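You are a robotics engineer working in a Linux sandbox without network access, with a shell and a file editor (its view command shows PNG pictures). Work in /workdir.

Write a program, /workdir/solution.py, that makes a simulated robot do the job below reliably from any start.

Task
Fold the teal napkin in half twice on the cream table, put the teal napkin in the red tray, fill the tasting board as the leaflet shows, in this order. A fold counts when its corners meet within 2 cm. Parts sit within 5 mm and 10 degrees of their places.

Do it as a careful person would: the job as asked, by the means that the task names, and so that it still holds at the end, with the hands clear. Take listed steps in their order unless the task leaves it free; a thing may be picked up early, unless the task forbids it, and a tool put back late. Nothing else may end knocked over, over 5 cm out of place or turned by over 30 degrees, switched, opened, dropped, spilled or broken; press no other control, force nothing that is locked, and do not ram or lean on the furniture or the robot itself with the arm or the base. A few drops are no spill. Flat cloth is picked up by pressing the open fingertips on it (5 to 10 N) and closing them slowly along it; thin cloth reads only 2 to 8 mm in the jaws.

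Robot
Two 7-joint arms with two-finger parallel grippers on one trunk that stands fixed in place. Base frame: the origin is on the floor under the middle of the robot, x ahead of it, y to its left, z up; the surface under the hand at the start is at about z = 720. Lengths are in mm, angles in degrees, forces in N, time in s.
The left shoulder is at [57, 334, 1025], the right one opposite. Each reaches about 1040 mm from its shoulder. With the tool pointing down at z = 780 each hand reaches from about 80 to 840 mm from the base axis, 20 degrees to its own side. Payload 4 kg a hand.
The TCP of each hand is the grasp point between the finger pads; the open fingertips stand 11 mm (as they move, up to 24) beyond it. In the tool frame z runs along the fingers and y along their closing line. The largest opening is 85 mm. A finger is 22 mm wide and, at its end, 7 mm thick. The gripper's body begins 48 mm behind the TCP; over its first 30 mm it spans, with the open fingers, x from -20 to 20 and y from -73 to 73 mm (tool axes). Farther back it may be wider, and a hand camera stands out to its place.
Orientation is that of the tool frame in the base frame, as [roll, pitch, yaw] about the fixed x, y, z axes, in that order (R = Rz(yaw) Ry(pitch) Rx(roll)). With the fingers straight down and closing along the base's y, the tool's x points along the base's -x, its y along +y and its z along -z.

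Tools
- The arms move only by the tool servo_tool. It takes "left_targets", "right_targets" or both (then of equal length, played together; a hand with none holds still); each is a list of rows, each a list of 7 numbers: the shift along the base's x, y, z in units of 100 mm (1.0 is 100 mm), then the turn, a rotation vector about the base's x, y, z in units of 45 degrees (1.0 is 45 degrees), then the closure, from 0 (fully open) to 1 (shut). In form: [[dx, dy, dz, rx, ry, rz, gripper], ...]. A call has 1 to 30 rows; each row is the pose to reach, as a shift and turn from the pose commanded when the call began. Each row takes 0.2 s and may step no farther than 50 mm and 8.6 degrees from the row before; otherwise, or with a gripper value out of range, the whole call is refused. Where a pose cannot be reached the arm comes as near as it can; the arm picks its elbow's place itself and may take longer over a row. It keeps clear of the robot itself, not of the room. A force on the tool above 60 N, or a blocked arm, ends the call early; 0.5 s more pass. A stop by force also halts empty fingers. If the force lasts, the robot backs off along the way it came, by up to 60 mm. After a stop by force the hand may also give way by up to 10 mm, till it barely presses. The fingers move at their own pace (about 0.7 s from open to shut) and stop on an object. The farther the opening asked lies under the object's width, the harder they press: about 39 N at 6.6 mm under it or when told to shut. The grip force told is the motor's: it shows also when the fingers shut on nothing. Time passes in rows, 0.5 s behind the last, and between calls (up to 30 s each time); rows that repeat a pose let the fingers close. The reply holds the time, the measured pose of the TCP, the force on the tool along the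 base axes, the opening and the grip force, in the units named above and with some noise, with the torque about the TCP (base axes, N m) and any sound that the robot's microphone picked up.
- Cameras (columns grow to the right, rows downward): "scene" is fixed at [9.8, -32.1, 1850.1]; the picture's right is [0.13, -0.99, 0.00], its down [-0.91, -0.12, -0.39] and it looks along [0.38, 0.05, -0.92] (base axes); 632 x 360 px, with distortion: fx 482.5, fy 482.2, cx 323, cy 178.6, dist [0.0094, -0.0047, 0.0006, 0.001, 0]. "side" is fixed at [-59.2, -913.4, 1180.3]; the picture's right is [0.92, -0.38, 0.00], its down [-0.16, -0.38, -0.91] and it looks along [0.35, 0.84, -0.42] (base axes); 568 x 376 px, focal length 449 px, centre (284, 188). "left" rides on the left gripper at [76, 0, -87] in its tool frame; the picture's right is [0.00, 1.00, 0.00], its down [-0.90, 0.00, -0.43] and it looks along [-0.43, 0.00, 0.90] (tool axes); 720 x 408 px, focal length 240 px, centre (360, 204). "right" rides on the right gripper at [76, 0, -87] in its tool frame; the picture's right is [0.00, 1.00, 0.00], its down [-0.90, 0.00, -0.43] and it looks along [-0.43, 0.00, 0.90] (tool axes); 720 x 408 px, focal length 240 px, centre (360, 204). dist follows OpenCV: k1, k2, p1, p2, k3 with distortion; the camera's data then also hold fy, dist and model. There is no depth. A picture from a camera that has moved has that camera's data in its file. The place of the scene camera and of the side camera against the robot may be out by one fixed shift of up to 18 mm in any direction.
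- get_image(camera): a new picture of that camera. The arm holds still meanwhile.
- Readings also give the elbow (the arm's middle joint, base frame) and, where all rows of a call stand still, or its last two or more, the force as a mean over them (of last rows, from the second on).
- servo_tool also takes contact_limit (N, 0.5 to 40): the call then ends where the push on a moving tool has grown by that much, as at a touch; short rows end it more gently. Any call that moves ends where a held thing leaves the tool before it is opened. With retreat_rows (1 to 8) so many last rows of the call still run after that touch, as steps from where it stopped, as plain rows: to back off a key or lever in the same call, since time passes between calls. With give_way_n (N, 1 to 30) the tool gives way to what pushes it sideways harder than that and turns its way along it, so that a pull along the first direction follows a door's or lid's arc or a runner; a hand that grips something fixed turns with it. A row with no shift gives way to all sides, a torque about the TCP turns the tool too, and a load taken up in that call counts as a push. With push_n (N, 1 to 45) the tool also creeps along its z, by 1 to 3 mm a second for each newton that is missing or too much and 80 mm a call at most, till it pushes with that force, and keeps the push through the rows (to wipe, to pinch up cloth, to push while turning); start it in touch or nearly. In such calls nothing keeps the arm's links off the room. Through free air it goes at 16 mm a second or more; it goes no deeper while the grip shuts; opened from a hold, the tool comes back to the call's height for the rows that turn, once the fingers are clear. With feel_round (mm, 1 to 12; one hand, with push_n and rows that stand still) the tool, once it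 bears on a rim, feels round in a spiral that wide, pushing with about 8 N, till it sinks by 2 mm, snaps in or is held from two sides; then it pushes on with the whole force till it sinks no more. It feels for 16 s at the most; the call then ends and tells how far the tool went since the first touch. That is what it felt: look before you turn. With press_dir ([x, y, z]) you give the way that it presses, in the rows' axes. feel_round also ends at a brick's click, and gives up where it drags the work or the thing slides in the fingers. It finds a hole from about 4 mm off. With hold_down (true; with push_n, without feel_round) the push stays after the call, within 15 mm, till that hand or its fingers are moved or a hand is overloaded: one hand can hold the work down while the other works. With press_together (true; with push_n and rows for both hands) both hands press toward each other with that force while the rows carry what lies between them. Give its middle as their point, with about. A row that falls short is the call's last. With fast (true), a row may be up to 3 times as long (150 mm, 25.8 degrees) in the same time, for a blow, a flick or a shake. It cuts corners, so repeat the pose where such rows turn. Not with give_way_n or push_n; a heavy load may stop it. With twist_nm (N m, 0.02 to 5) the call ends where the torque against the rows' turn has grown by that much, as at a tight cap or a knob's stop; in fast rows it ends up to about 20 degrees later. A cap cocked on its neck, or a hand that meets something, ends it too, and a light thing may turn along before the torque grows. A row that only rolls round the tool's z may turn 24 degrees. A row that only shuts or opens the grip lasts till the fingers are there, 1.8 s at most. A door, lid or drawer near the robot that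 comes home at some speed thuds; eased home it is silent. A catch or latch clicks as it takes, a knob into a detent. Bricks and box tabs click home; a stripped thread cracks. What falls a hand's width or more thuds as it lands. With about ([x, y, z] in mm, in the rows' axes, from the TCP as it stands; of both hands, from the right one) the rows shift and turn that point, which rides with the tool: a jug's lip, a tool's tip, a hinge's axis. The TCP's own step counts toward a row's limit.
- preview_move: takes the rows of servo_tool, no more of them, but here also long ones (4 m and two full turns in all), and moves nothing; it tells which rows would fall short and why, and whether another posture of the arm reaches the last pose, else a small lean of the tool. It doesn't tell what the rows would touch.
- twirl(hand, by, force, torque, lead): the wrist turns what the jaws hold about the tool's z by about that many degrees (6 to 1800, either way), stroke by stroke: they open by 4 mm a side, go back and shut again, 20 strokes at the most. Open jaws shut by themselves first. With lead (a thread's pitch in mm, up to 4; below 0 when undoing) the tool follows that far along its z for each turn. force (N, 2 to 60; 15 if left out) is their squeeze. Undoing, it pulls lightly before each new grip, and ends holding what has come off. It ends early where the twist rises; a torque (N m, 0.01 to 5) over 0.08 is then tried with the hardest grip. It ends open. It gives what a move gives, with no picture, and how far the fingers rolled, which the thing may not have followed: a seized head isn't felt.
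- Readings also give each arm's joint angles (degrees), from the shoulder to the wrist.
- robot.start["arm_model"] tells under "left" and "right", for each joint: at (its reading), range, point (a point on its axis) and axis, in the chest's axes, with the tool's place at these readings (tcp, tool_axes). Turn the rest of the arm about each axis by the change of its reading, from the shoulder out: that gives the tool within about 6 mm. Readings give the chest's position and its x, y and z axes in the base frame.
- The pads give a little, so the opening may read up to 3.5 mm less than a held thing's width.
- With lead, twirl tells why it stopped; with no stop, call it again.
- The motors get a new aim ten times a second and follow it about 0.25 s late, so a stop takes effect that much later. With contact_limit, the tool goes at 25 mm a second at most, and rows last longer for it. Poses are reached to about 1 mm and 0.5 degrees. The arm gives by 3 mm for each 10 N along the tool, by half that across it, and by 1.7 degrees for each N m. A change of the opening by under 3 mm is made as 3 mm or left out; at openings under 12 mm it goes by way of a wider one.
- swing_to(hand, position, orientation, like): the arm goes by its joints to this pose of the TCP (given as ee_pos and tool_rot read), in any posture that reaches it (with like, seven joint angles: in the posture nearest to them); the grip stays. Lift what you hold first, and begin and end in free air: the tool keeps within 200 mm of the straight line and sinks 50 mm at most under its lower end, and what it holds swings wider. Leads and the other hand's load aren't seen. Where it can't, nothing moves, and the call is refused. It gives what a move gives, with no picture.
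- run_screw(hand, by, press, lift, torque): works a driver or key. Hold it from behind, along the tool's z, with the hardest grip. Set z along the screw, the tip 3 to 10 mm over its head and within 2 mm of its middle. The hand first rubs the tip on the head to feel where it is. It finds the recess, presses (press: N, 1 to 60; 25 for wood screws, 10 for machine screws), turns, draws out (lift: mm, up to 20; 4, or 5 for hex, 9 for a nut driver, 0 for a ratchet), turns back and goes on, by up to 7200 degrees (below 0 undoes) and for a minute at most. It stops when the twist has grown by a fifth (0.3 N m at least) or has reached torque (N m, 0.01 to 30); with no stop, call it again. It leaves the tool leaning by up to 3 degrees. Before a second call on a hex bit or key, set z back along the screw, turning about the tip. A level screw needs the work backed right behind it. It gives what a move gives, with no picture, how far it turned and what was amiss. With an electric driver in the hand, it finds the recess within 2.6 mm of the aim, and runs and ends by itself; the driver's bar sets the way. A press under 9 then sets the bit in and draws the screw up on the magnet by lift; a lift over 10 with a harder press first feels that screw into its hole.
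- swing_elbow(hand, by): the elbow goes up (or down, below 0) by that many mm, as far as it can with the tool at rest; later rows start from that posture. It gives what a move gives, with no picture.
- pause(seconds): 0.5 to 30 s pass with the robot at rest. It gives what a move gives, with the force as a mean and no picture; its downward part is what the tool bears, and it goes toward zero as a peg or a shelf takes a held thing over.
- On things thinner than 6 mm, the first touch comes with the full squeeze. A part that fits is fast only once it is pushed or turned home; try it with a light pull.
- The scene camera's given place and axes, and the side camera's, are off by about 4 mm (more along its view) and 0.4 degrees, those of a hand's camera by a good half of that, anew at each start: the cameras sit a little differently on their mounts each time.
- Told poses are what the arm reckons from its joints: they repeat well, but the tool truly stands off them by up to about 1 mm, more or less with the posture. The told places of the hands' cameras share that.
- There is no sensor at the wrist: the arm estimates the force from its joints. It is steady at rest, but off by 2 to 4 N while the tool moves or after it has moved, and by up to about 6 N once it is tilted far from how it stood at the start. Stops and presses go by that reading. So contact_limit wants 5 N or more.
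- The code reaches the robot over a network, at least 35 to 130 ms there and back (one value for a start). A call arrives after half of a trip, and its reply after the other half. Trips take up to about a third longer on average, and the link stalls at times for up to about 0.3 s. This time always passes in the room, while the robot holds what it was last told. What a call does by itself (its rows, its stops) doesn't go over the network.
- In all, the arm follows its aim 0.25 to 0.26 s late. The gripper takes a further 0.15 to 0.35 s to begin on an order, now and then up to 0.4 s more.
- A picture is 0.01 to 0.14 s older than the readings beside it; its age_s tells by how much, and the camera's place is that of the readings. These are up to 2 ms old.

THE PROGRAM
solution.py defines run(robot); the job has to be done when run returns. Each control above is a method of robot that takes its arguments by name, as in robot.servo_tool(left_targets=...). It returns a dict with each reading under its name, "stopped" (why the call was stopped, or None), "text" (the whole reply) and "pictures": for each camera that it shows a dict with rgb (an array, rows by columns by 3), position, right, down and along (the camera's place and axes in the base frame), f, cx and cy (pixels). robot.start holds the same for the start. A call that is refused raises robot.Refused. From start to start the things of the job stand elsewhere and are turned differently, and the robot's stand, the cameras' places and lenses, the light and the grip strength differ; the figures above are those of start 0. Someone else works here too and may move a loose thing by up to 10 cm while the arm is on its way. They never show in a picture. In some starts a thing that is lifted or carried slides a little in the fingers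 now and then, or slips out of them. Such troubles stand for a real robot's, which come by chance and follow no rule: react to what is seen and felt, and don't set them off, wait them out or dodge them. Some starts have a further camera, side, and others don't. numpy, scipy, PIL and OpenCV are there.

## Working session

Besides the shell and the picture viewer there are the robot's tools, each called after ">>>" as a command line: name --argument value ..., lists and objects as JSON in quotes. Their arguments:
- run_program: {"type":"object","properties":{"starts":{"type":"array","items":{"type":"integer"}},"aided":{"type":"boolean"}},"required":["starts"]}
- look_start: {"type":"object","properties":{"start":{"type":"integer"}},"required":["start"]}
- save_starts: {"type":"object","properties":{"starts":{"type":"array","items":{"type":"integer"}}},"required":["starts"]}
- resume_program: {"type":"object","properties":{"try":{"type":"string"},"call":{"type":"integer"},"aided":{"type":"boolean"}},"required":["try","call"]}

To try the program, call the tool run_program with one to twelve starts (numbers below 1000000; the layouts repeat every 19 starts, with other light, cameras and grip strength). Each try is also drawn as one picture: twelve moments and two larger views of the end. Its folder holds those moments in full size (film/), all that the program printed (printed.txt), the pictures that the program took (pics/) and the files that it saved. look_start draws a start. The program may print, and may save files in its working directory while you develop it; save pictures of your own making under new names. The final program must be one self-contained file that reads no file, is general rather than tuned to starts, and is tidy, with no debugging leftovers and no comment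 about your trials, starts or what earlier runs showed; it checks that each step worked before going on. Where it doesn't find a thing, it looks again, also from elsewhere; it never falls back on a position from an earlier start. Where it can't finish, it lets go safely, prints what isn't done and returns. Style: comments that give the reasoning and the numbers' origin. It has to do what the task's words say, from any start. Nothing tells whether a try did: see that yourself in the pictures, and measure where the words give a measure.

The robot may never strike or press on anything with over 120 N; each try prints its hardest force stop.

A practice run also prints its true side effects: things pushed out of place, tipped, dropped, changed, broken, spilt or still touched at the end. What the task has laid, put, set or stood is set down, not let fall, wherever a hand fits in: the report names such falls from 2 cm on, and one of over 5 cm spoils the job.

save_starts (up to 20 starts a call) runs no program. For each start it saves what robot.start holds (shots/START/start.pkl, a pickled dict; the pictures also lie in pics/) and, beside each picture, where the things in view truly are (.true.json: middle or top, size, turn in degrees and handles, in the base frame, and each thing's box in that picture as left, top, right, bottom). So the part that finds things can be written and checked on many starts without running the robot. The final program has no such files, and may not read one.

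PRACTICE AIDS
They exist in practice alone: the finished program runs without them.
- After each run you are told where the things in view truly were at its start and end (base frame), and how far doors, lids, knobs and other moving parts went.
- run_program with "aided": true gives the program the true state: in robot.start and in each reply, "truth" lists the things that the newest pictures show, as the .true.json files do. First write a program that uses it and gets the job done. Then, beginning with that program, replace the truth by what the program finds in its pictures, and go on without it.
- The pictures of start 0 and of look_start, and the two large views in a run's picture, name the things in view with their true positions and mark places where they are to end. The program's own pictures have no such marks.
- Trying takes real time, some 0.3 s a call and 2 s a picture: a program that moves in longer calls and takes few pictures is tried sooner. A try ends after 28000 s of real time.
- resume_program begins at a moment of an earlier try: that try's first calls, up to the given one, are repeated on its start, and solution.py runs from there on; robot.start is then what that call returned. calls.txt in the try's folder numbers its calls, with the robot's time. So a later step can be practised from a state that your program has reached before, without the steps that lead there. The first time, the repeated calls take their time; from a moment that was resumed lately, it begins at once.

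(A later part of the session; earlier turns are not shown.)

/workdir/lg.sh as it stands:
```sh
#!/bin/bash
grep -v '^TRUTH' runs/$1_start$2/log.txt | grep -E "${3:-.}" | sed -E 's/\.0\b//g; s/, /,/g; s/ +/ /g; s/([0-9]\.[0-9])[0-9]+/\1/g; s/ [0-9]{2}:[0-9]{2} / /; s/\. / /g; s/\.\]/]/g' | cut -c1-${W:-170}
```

View /workdir/view/m1.png

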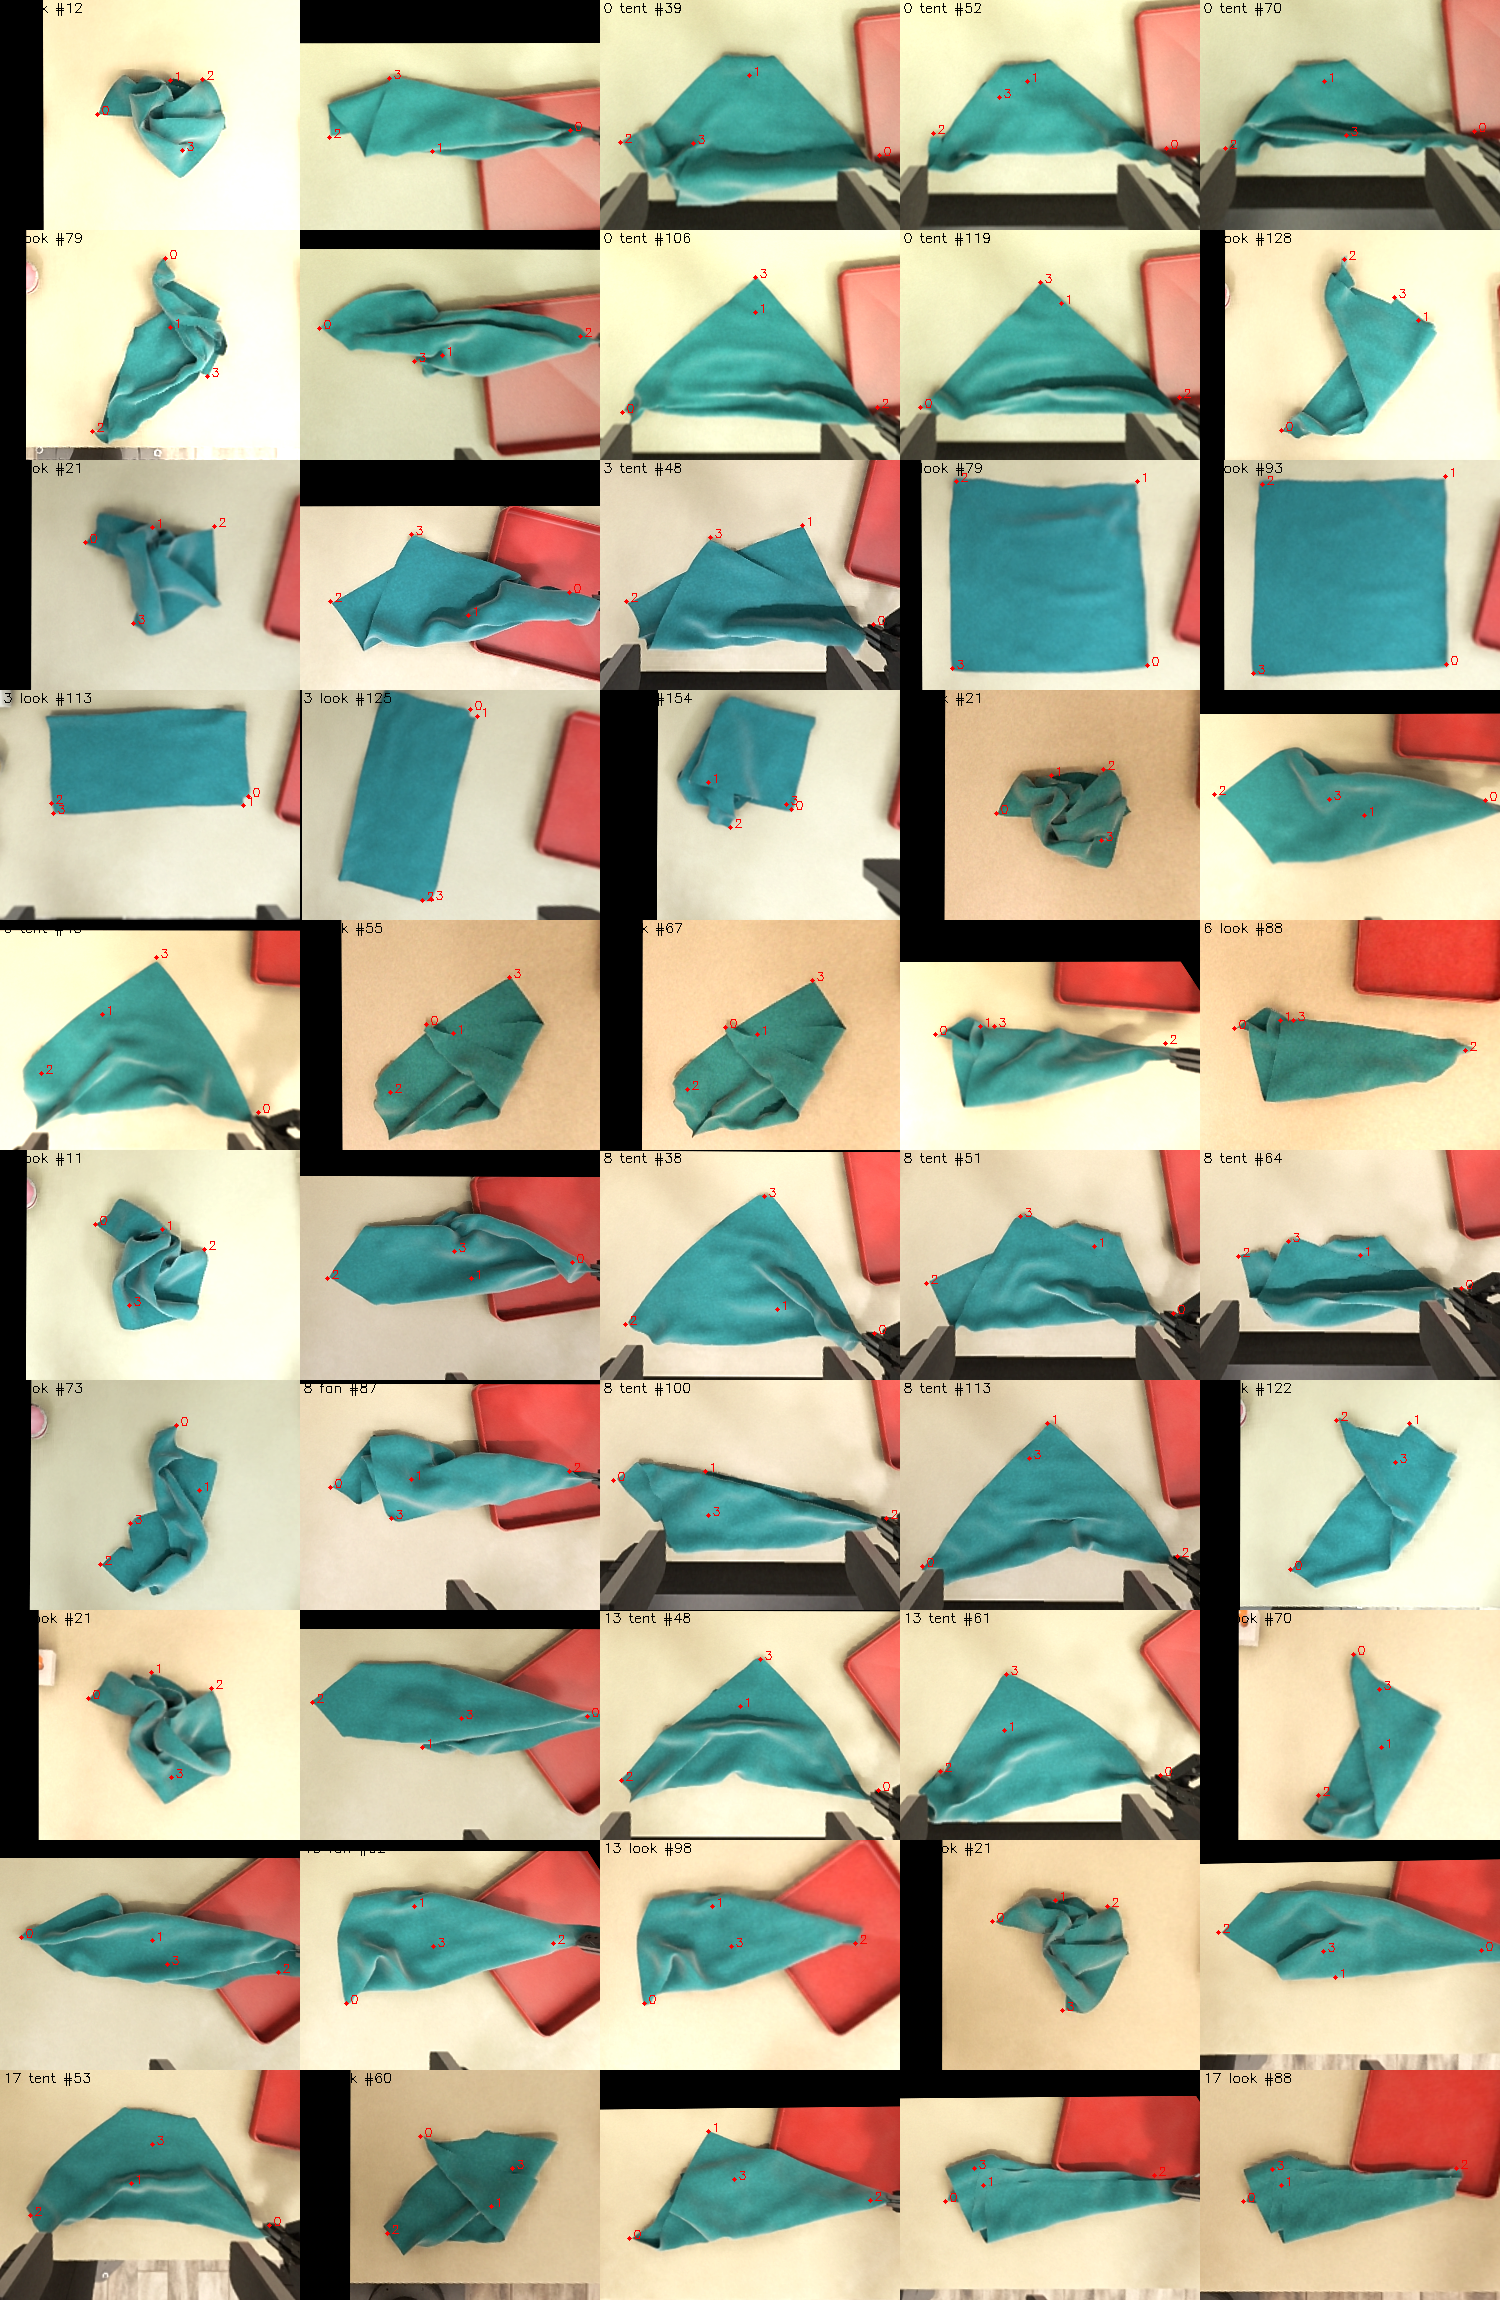

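View /workdir/view/m.png

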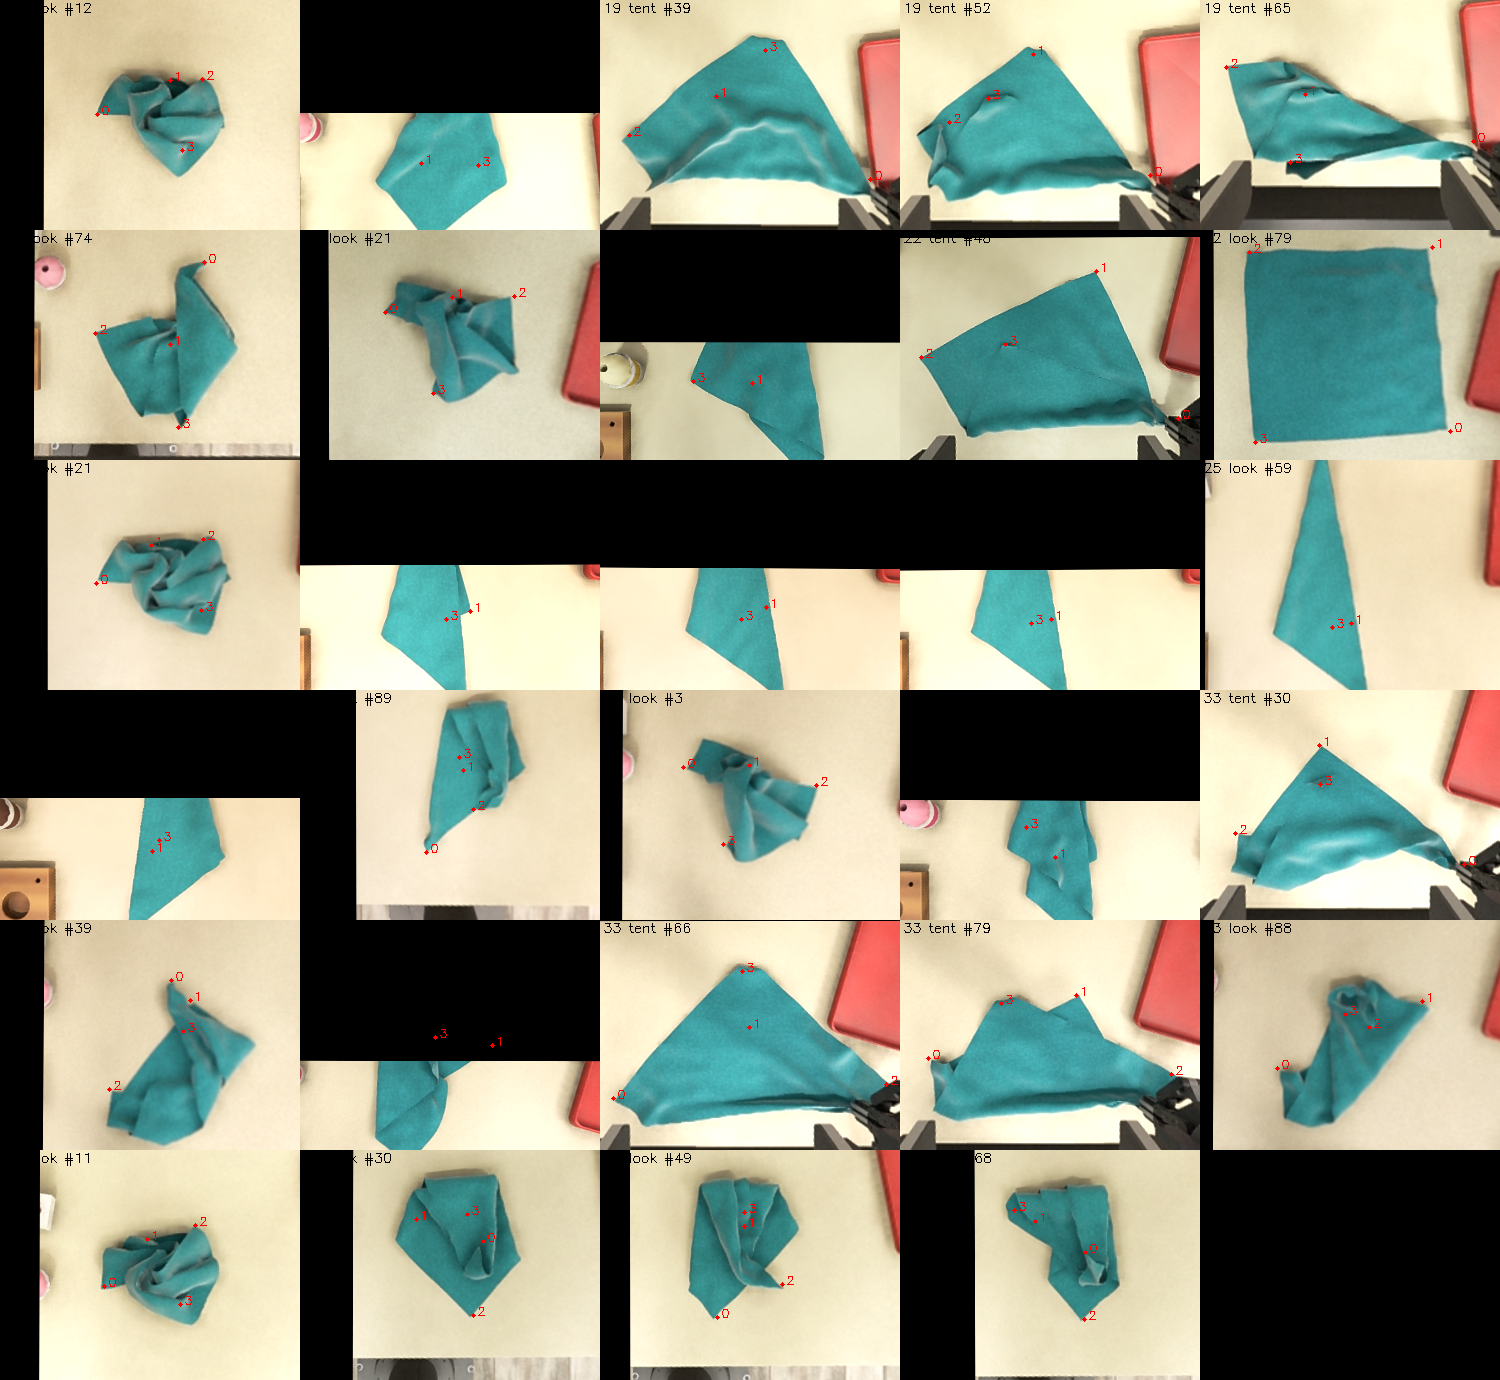

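```bash
cd /workdir && W=190 ./lg.sh 029 3 | awk '/FLAT/{f=1} f' | grep -v area; W=330 ./lg.sh 029 22 'TEXT|look|trailed|pulled'; W=200 ./lg.sh 029 17 'STOP|aside'; W=200 ./lg.sh 029 6 'STOP|pinch'; cat runs/029_start20/calls.txt;  W=200 ./lg.sh 029 20;  for s in 3 6 8 13 22 25 30; do W=200 ./lg.sh 029 $s aside; done; ls runs/029_start3/pics | tail -8
```

```text
FLAT 180.1 15:42
199.5 #88 pulled [[324,-314,727],[632,-318,721],[611,-15,739],[307,-2,721]] d 308 304 305 313 x 415 453 top 739 open 0.9
211.9 #93 look [[321,-311,728],[621,-310,721],[609,-16,739],[307,-2,721]] d 300 295 303 309 x 412 440 top 739 open 0.9
 pinch right [ 463.9 -294 742.8] -89 [0 0] op 46 w 2 35.6
 pinch left [458.5 -21.1 743.2] 92 [-0 0] op 46 w 2 23.8
243.1 #106 hang [[300,-306,763],[326,-302,745],[338,1,752],[322,2,743]] d 32 303 18 309 x 310 304 top 899 open 0.0
246.7 #108 down [[381,-309,721],[371,-302,721],[379,5,721],[362,3,721]] d 12 307 17 313 x 314 305 top 754 open 0.4
259 #113 look [[390,-311,721],[375,-302,721],[379,5,721],[363,1,721]] d 17 307 16 313 x 316 303 top 744 open 0.5
268.9 #118 creased [[389,-306,721],[375,-298,721],[384,11,721],[371,7,721]] d 16 309 14 314 x 317 305 top 738 open 0.5
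279.8 #125 look [[582,-250,721],[571,-261,721],[277,-173,721],[278,-188,721]] d 16 307 15 310 x 315 302 top 738 open 0.5
 pinch right [ 425.8 -206.8 744.5] -283 [ 3 13] op 48 w 9.9 38.7
 pinch left [453.3 -86.4 744 ] 257 [ -3 -13] op 48 w 2 38.8
317.8 #142 hang [[326,-185,751],[388,-73,721],[311,-115,721],[320,-181,766]] d 131 88 80 17 x 78 135 top 904 open 0.1
321.7 #144 down [[375,-199,724],[418,-68,721],[345,-99,721],[381,-201,726]] d 138 79 108 7 x 104 138 top 761 open 0.2
343.9 #154 look [[380,-198,723],[423,-66,721],[352,-100,721],[388,-190,723]] d 139 79 97 11 x 102 129 top 757 open 0.3
END 343.9 25:28
51.1 #21 look [[497,-67,723],[520,-173,721],[522,-272,721],[367,-143,721]] d 108 99 202 151 x 207 156 top 781 open 0.2
162.7 #68 trailed [[316,-326,724],[604,-292,725],[603,3,736],[298,-12,721]] d 290 295 306 315 x 437 415 top 747 open 0.8
187.8 #79 look [[316,-325,722],[611,-295,721],[603,-2,727],[299,-13,721]] d 297 293 304 312 x 432 421 top 733 open 0.9
208.1 #88 pulled [[331,-325,725],[640,-320,721],[606,-18,728],[298,-14,721]] d 309 304 308 313 x 412 459 top 728 open 0.9
TEXT 211.7 ['left hand out of reach,approached as far as the arm can: row 2 (row 2: the arm would meet the other arm; short by 12 mm and 0 degrees)']
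aside strawberry [601 10] [510 360] (48.9,18.1) 763.3 35
STOP servo_tool stopped in row 8 (left hand): the held thing left the tool; the commanded pose is now the measured one
 pinch right [517.7 69.8 743.8] -61 [ 0 -0] op 34 w 1.6 31.3
 pinch left [383.1 -31.2 743.5] 134 [0 0] op 46 w 2 30.9
 pinch right [320 95.9 745.1] -28 [ 0 -0] op 34 w 6 5.3
STOP servo_tool stopped in row 3 (right hand): the held thing left the tool; the commanded pose is now the measured one
 pinch right [377.3 119.5 744.1] -104 [-0 -0] op 34 w 2 30.9
1 3.6 s swing_to
2 7.5 s servo_tool
3 7.5 s get_image
4 11.9 s servo_tool
5 13.5 s servo_tool
6 14.8 s servo_tool
7 17.4 s servo_tool
spot [ 525 -175]
STOP servo_tool stopped in row 10 (left hand): the held thing left the tool; the commanded pose is now the measured one
aside strawberry [582 -15] [460 190] (48.4,18.4) 763.1 34.3
aside chocolate [529 142] [510 270] (48.4,18.4) 763 29.2
aside strawberry [643 97] [490 450] (48.4,18.1) 763 43.9
aside chocolate [453 36] [480 380] (48.4,18.8) 764.2 33.9
aside strawberry [582 -15] [460 190] (48.4,18.1) 762.4 45
aside chocolate [529 142] [510 270] (48.3,17.5) 763.6 28.5
aside strawberry [643 97] [490 450] (48.3,17.4) 763.1 42.7
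171_scene.json
171_scene.png
173_scene.json
173_scene.png
182_right.json
182_right.png
184_right.json
184_right.png
```

View /workdir/runs/029_start3/film.png

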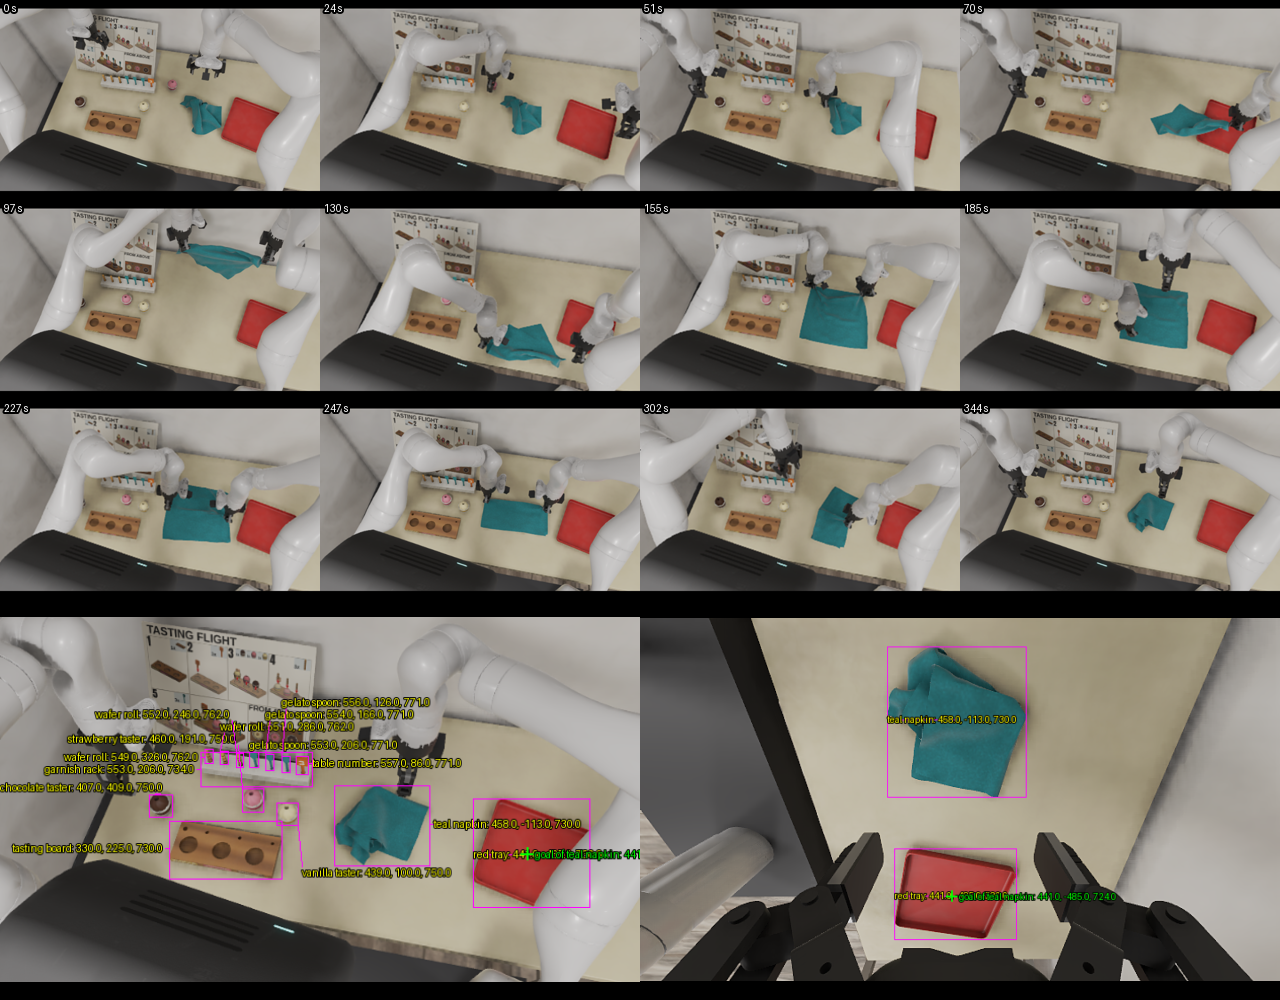

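View /workdir/runs/029_start20/film.png

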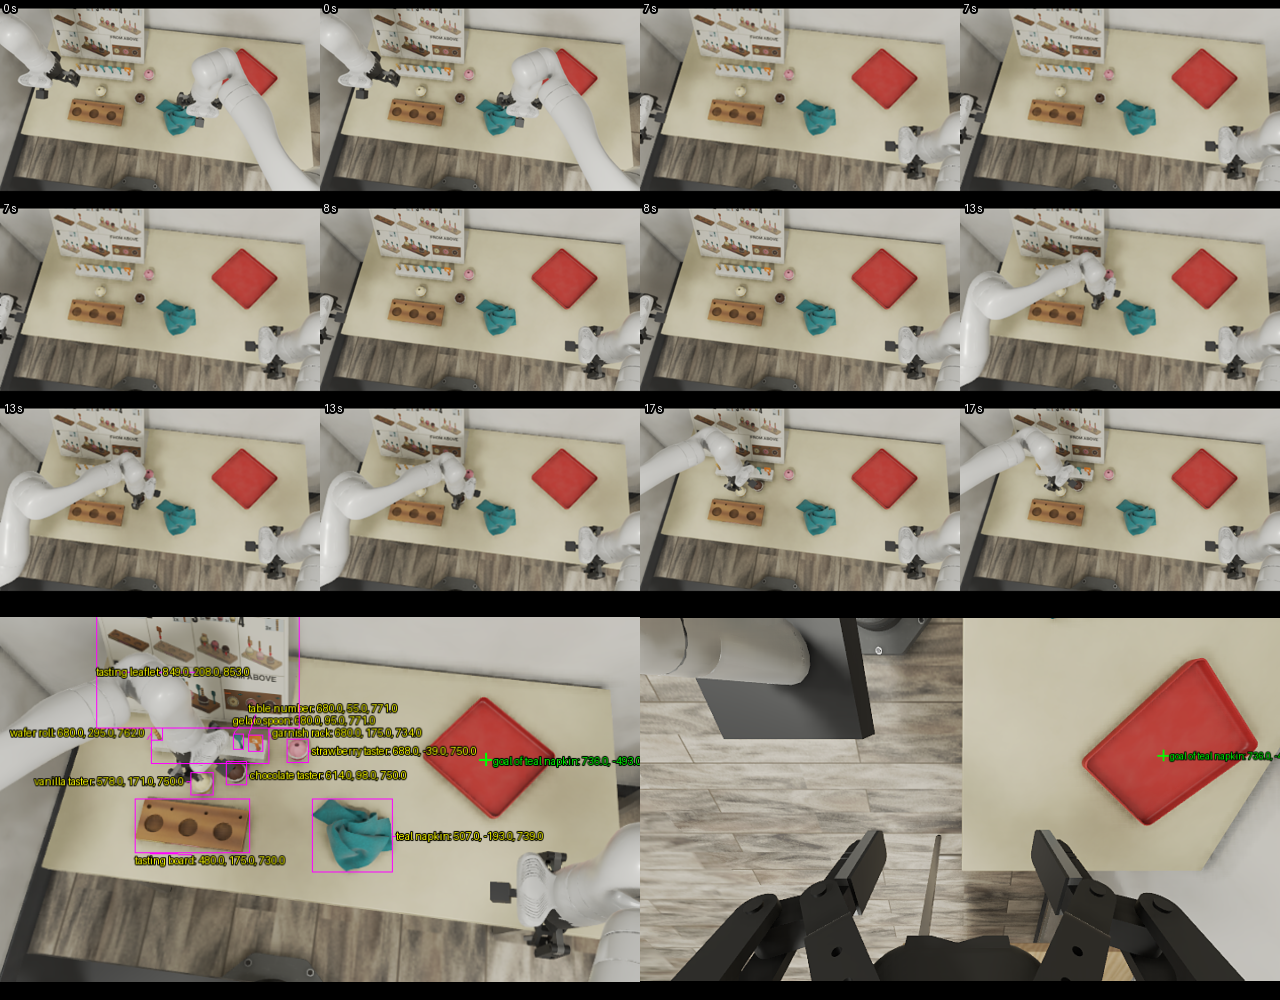

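```bash
cd /workdir && W=200 ./lg.sh 029 17 | head -14; sed -n 22,42p runs/029_start17/calls.txt | tr '\n' ';'; grep -l "left the tool" runs/*/log.txt
```

```text
spot [ 525 -170]
rim 2.8 20.8 [-0.6 0.3 -1.1] [ 0 -0]
tray [ 627 -420] -102 [ 0 -90] [0.8 0.9 2.4] [629,-510,730] -102 15.7
aside strawberry [601 10] [510 360] (48.9,18.1) 763.3 35
40.7 #21 look [[636,-47,721],[671,-148,721],[661,-232,721],[495,-160,722]] d 107 85 181 181 x 187 176 top 779 open 0.2
 area 0.2 True [207 161] [([635,-48],49,[78,63]),([495,-165],99,[34,29]),([661,-245],88,[29,28])]
 pinch right [640.4 -63 742.9] -77 [0 0] op 34 w 2 25.2
63.2 #31 hang [[515,-92,1156],[487,-83,909],[537,-51,773],[486,-39,911]] d 249 148 148 252 x 386 44 top 1179 open 0.0
74.8 #35 fan [[515,-538,778],[472,-304,721],[544,-118,721],[514,-285,724]] d 245 199 170 259 x 425 46 top 802 open 0.3
 area 0.4 True [143 478] [([544,-121],82,[104,89],403),([506,-604],34,[263,322],101)]
STOP servo_tool stopped in row 8 (left hand): the held thing left the tool; the commanded pose is now the measured one
 pinch left [ 513.5 -192.4 743.3] 145 [0 0] op 46 w 0 20.2
 pinch left [ 515.7 -194.9 742.1] 145 [-0 -0] op 51 w 2 24.4
 hem 0 [104 89] span 328
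22 44.4 s servo_tool;23 44.5 s get_image;24 45.9 s servo_tool;25 47.5 s servo_tool;26 50.9 s servo_tool;27 51.9 s servo_tool;28 53.0 s servo_tool;29 59.6 s servo_tool;30 63.2 s servo_tool;31 63.3 s get_image;32 69.9 s servo_tool;33 70.6 s servo_tool;34 74.8 s servo_tool;35 74.9 s get_image;36 78.3 s servo_tool;37 79.3 s servo_tool;38 80.7 s servo_tool;39 84.3 s servo_tool;40 85.3 s servo_tool;41 87.3 s servo_tool;42 88.3 s servo_tool;runs/011_start16/log.txt
runs/011_start6/log.txt
runs/011_start7/log.txt
runs/018_start12/log.txt
runs/029_start17/log.txt
runs/029_start20/log.txt
runs/029_start6/log.txt
```

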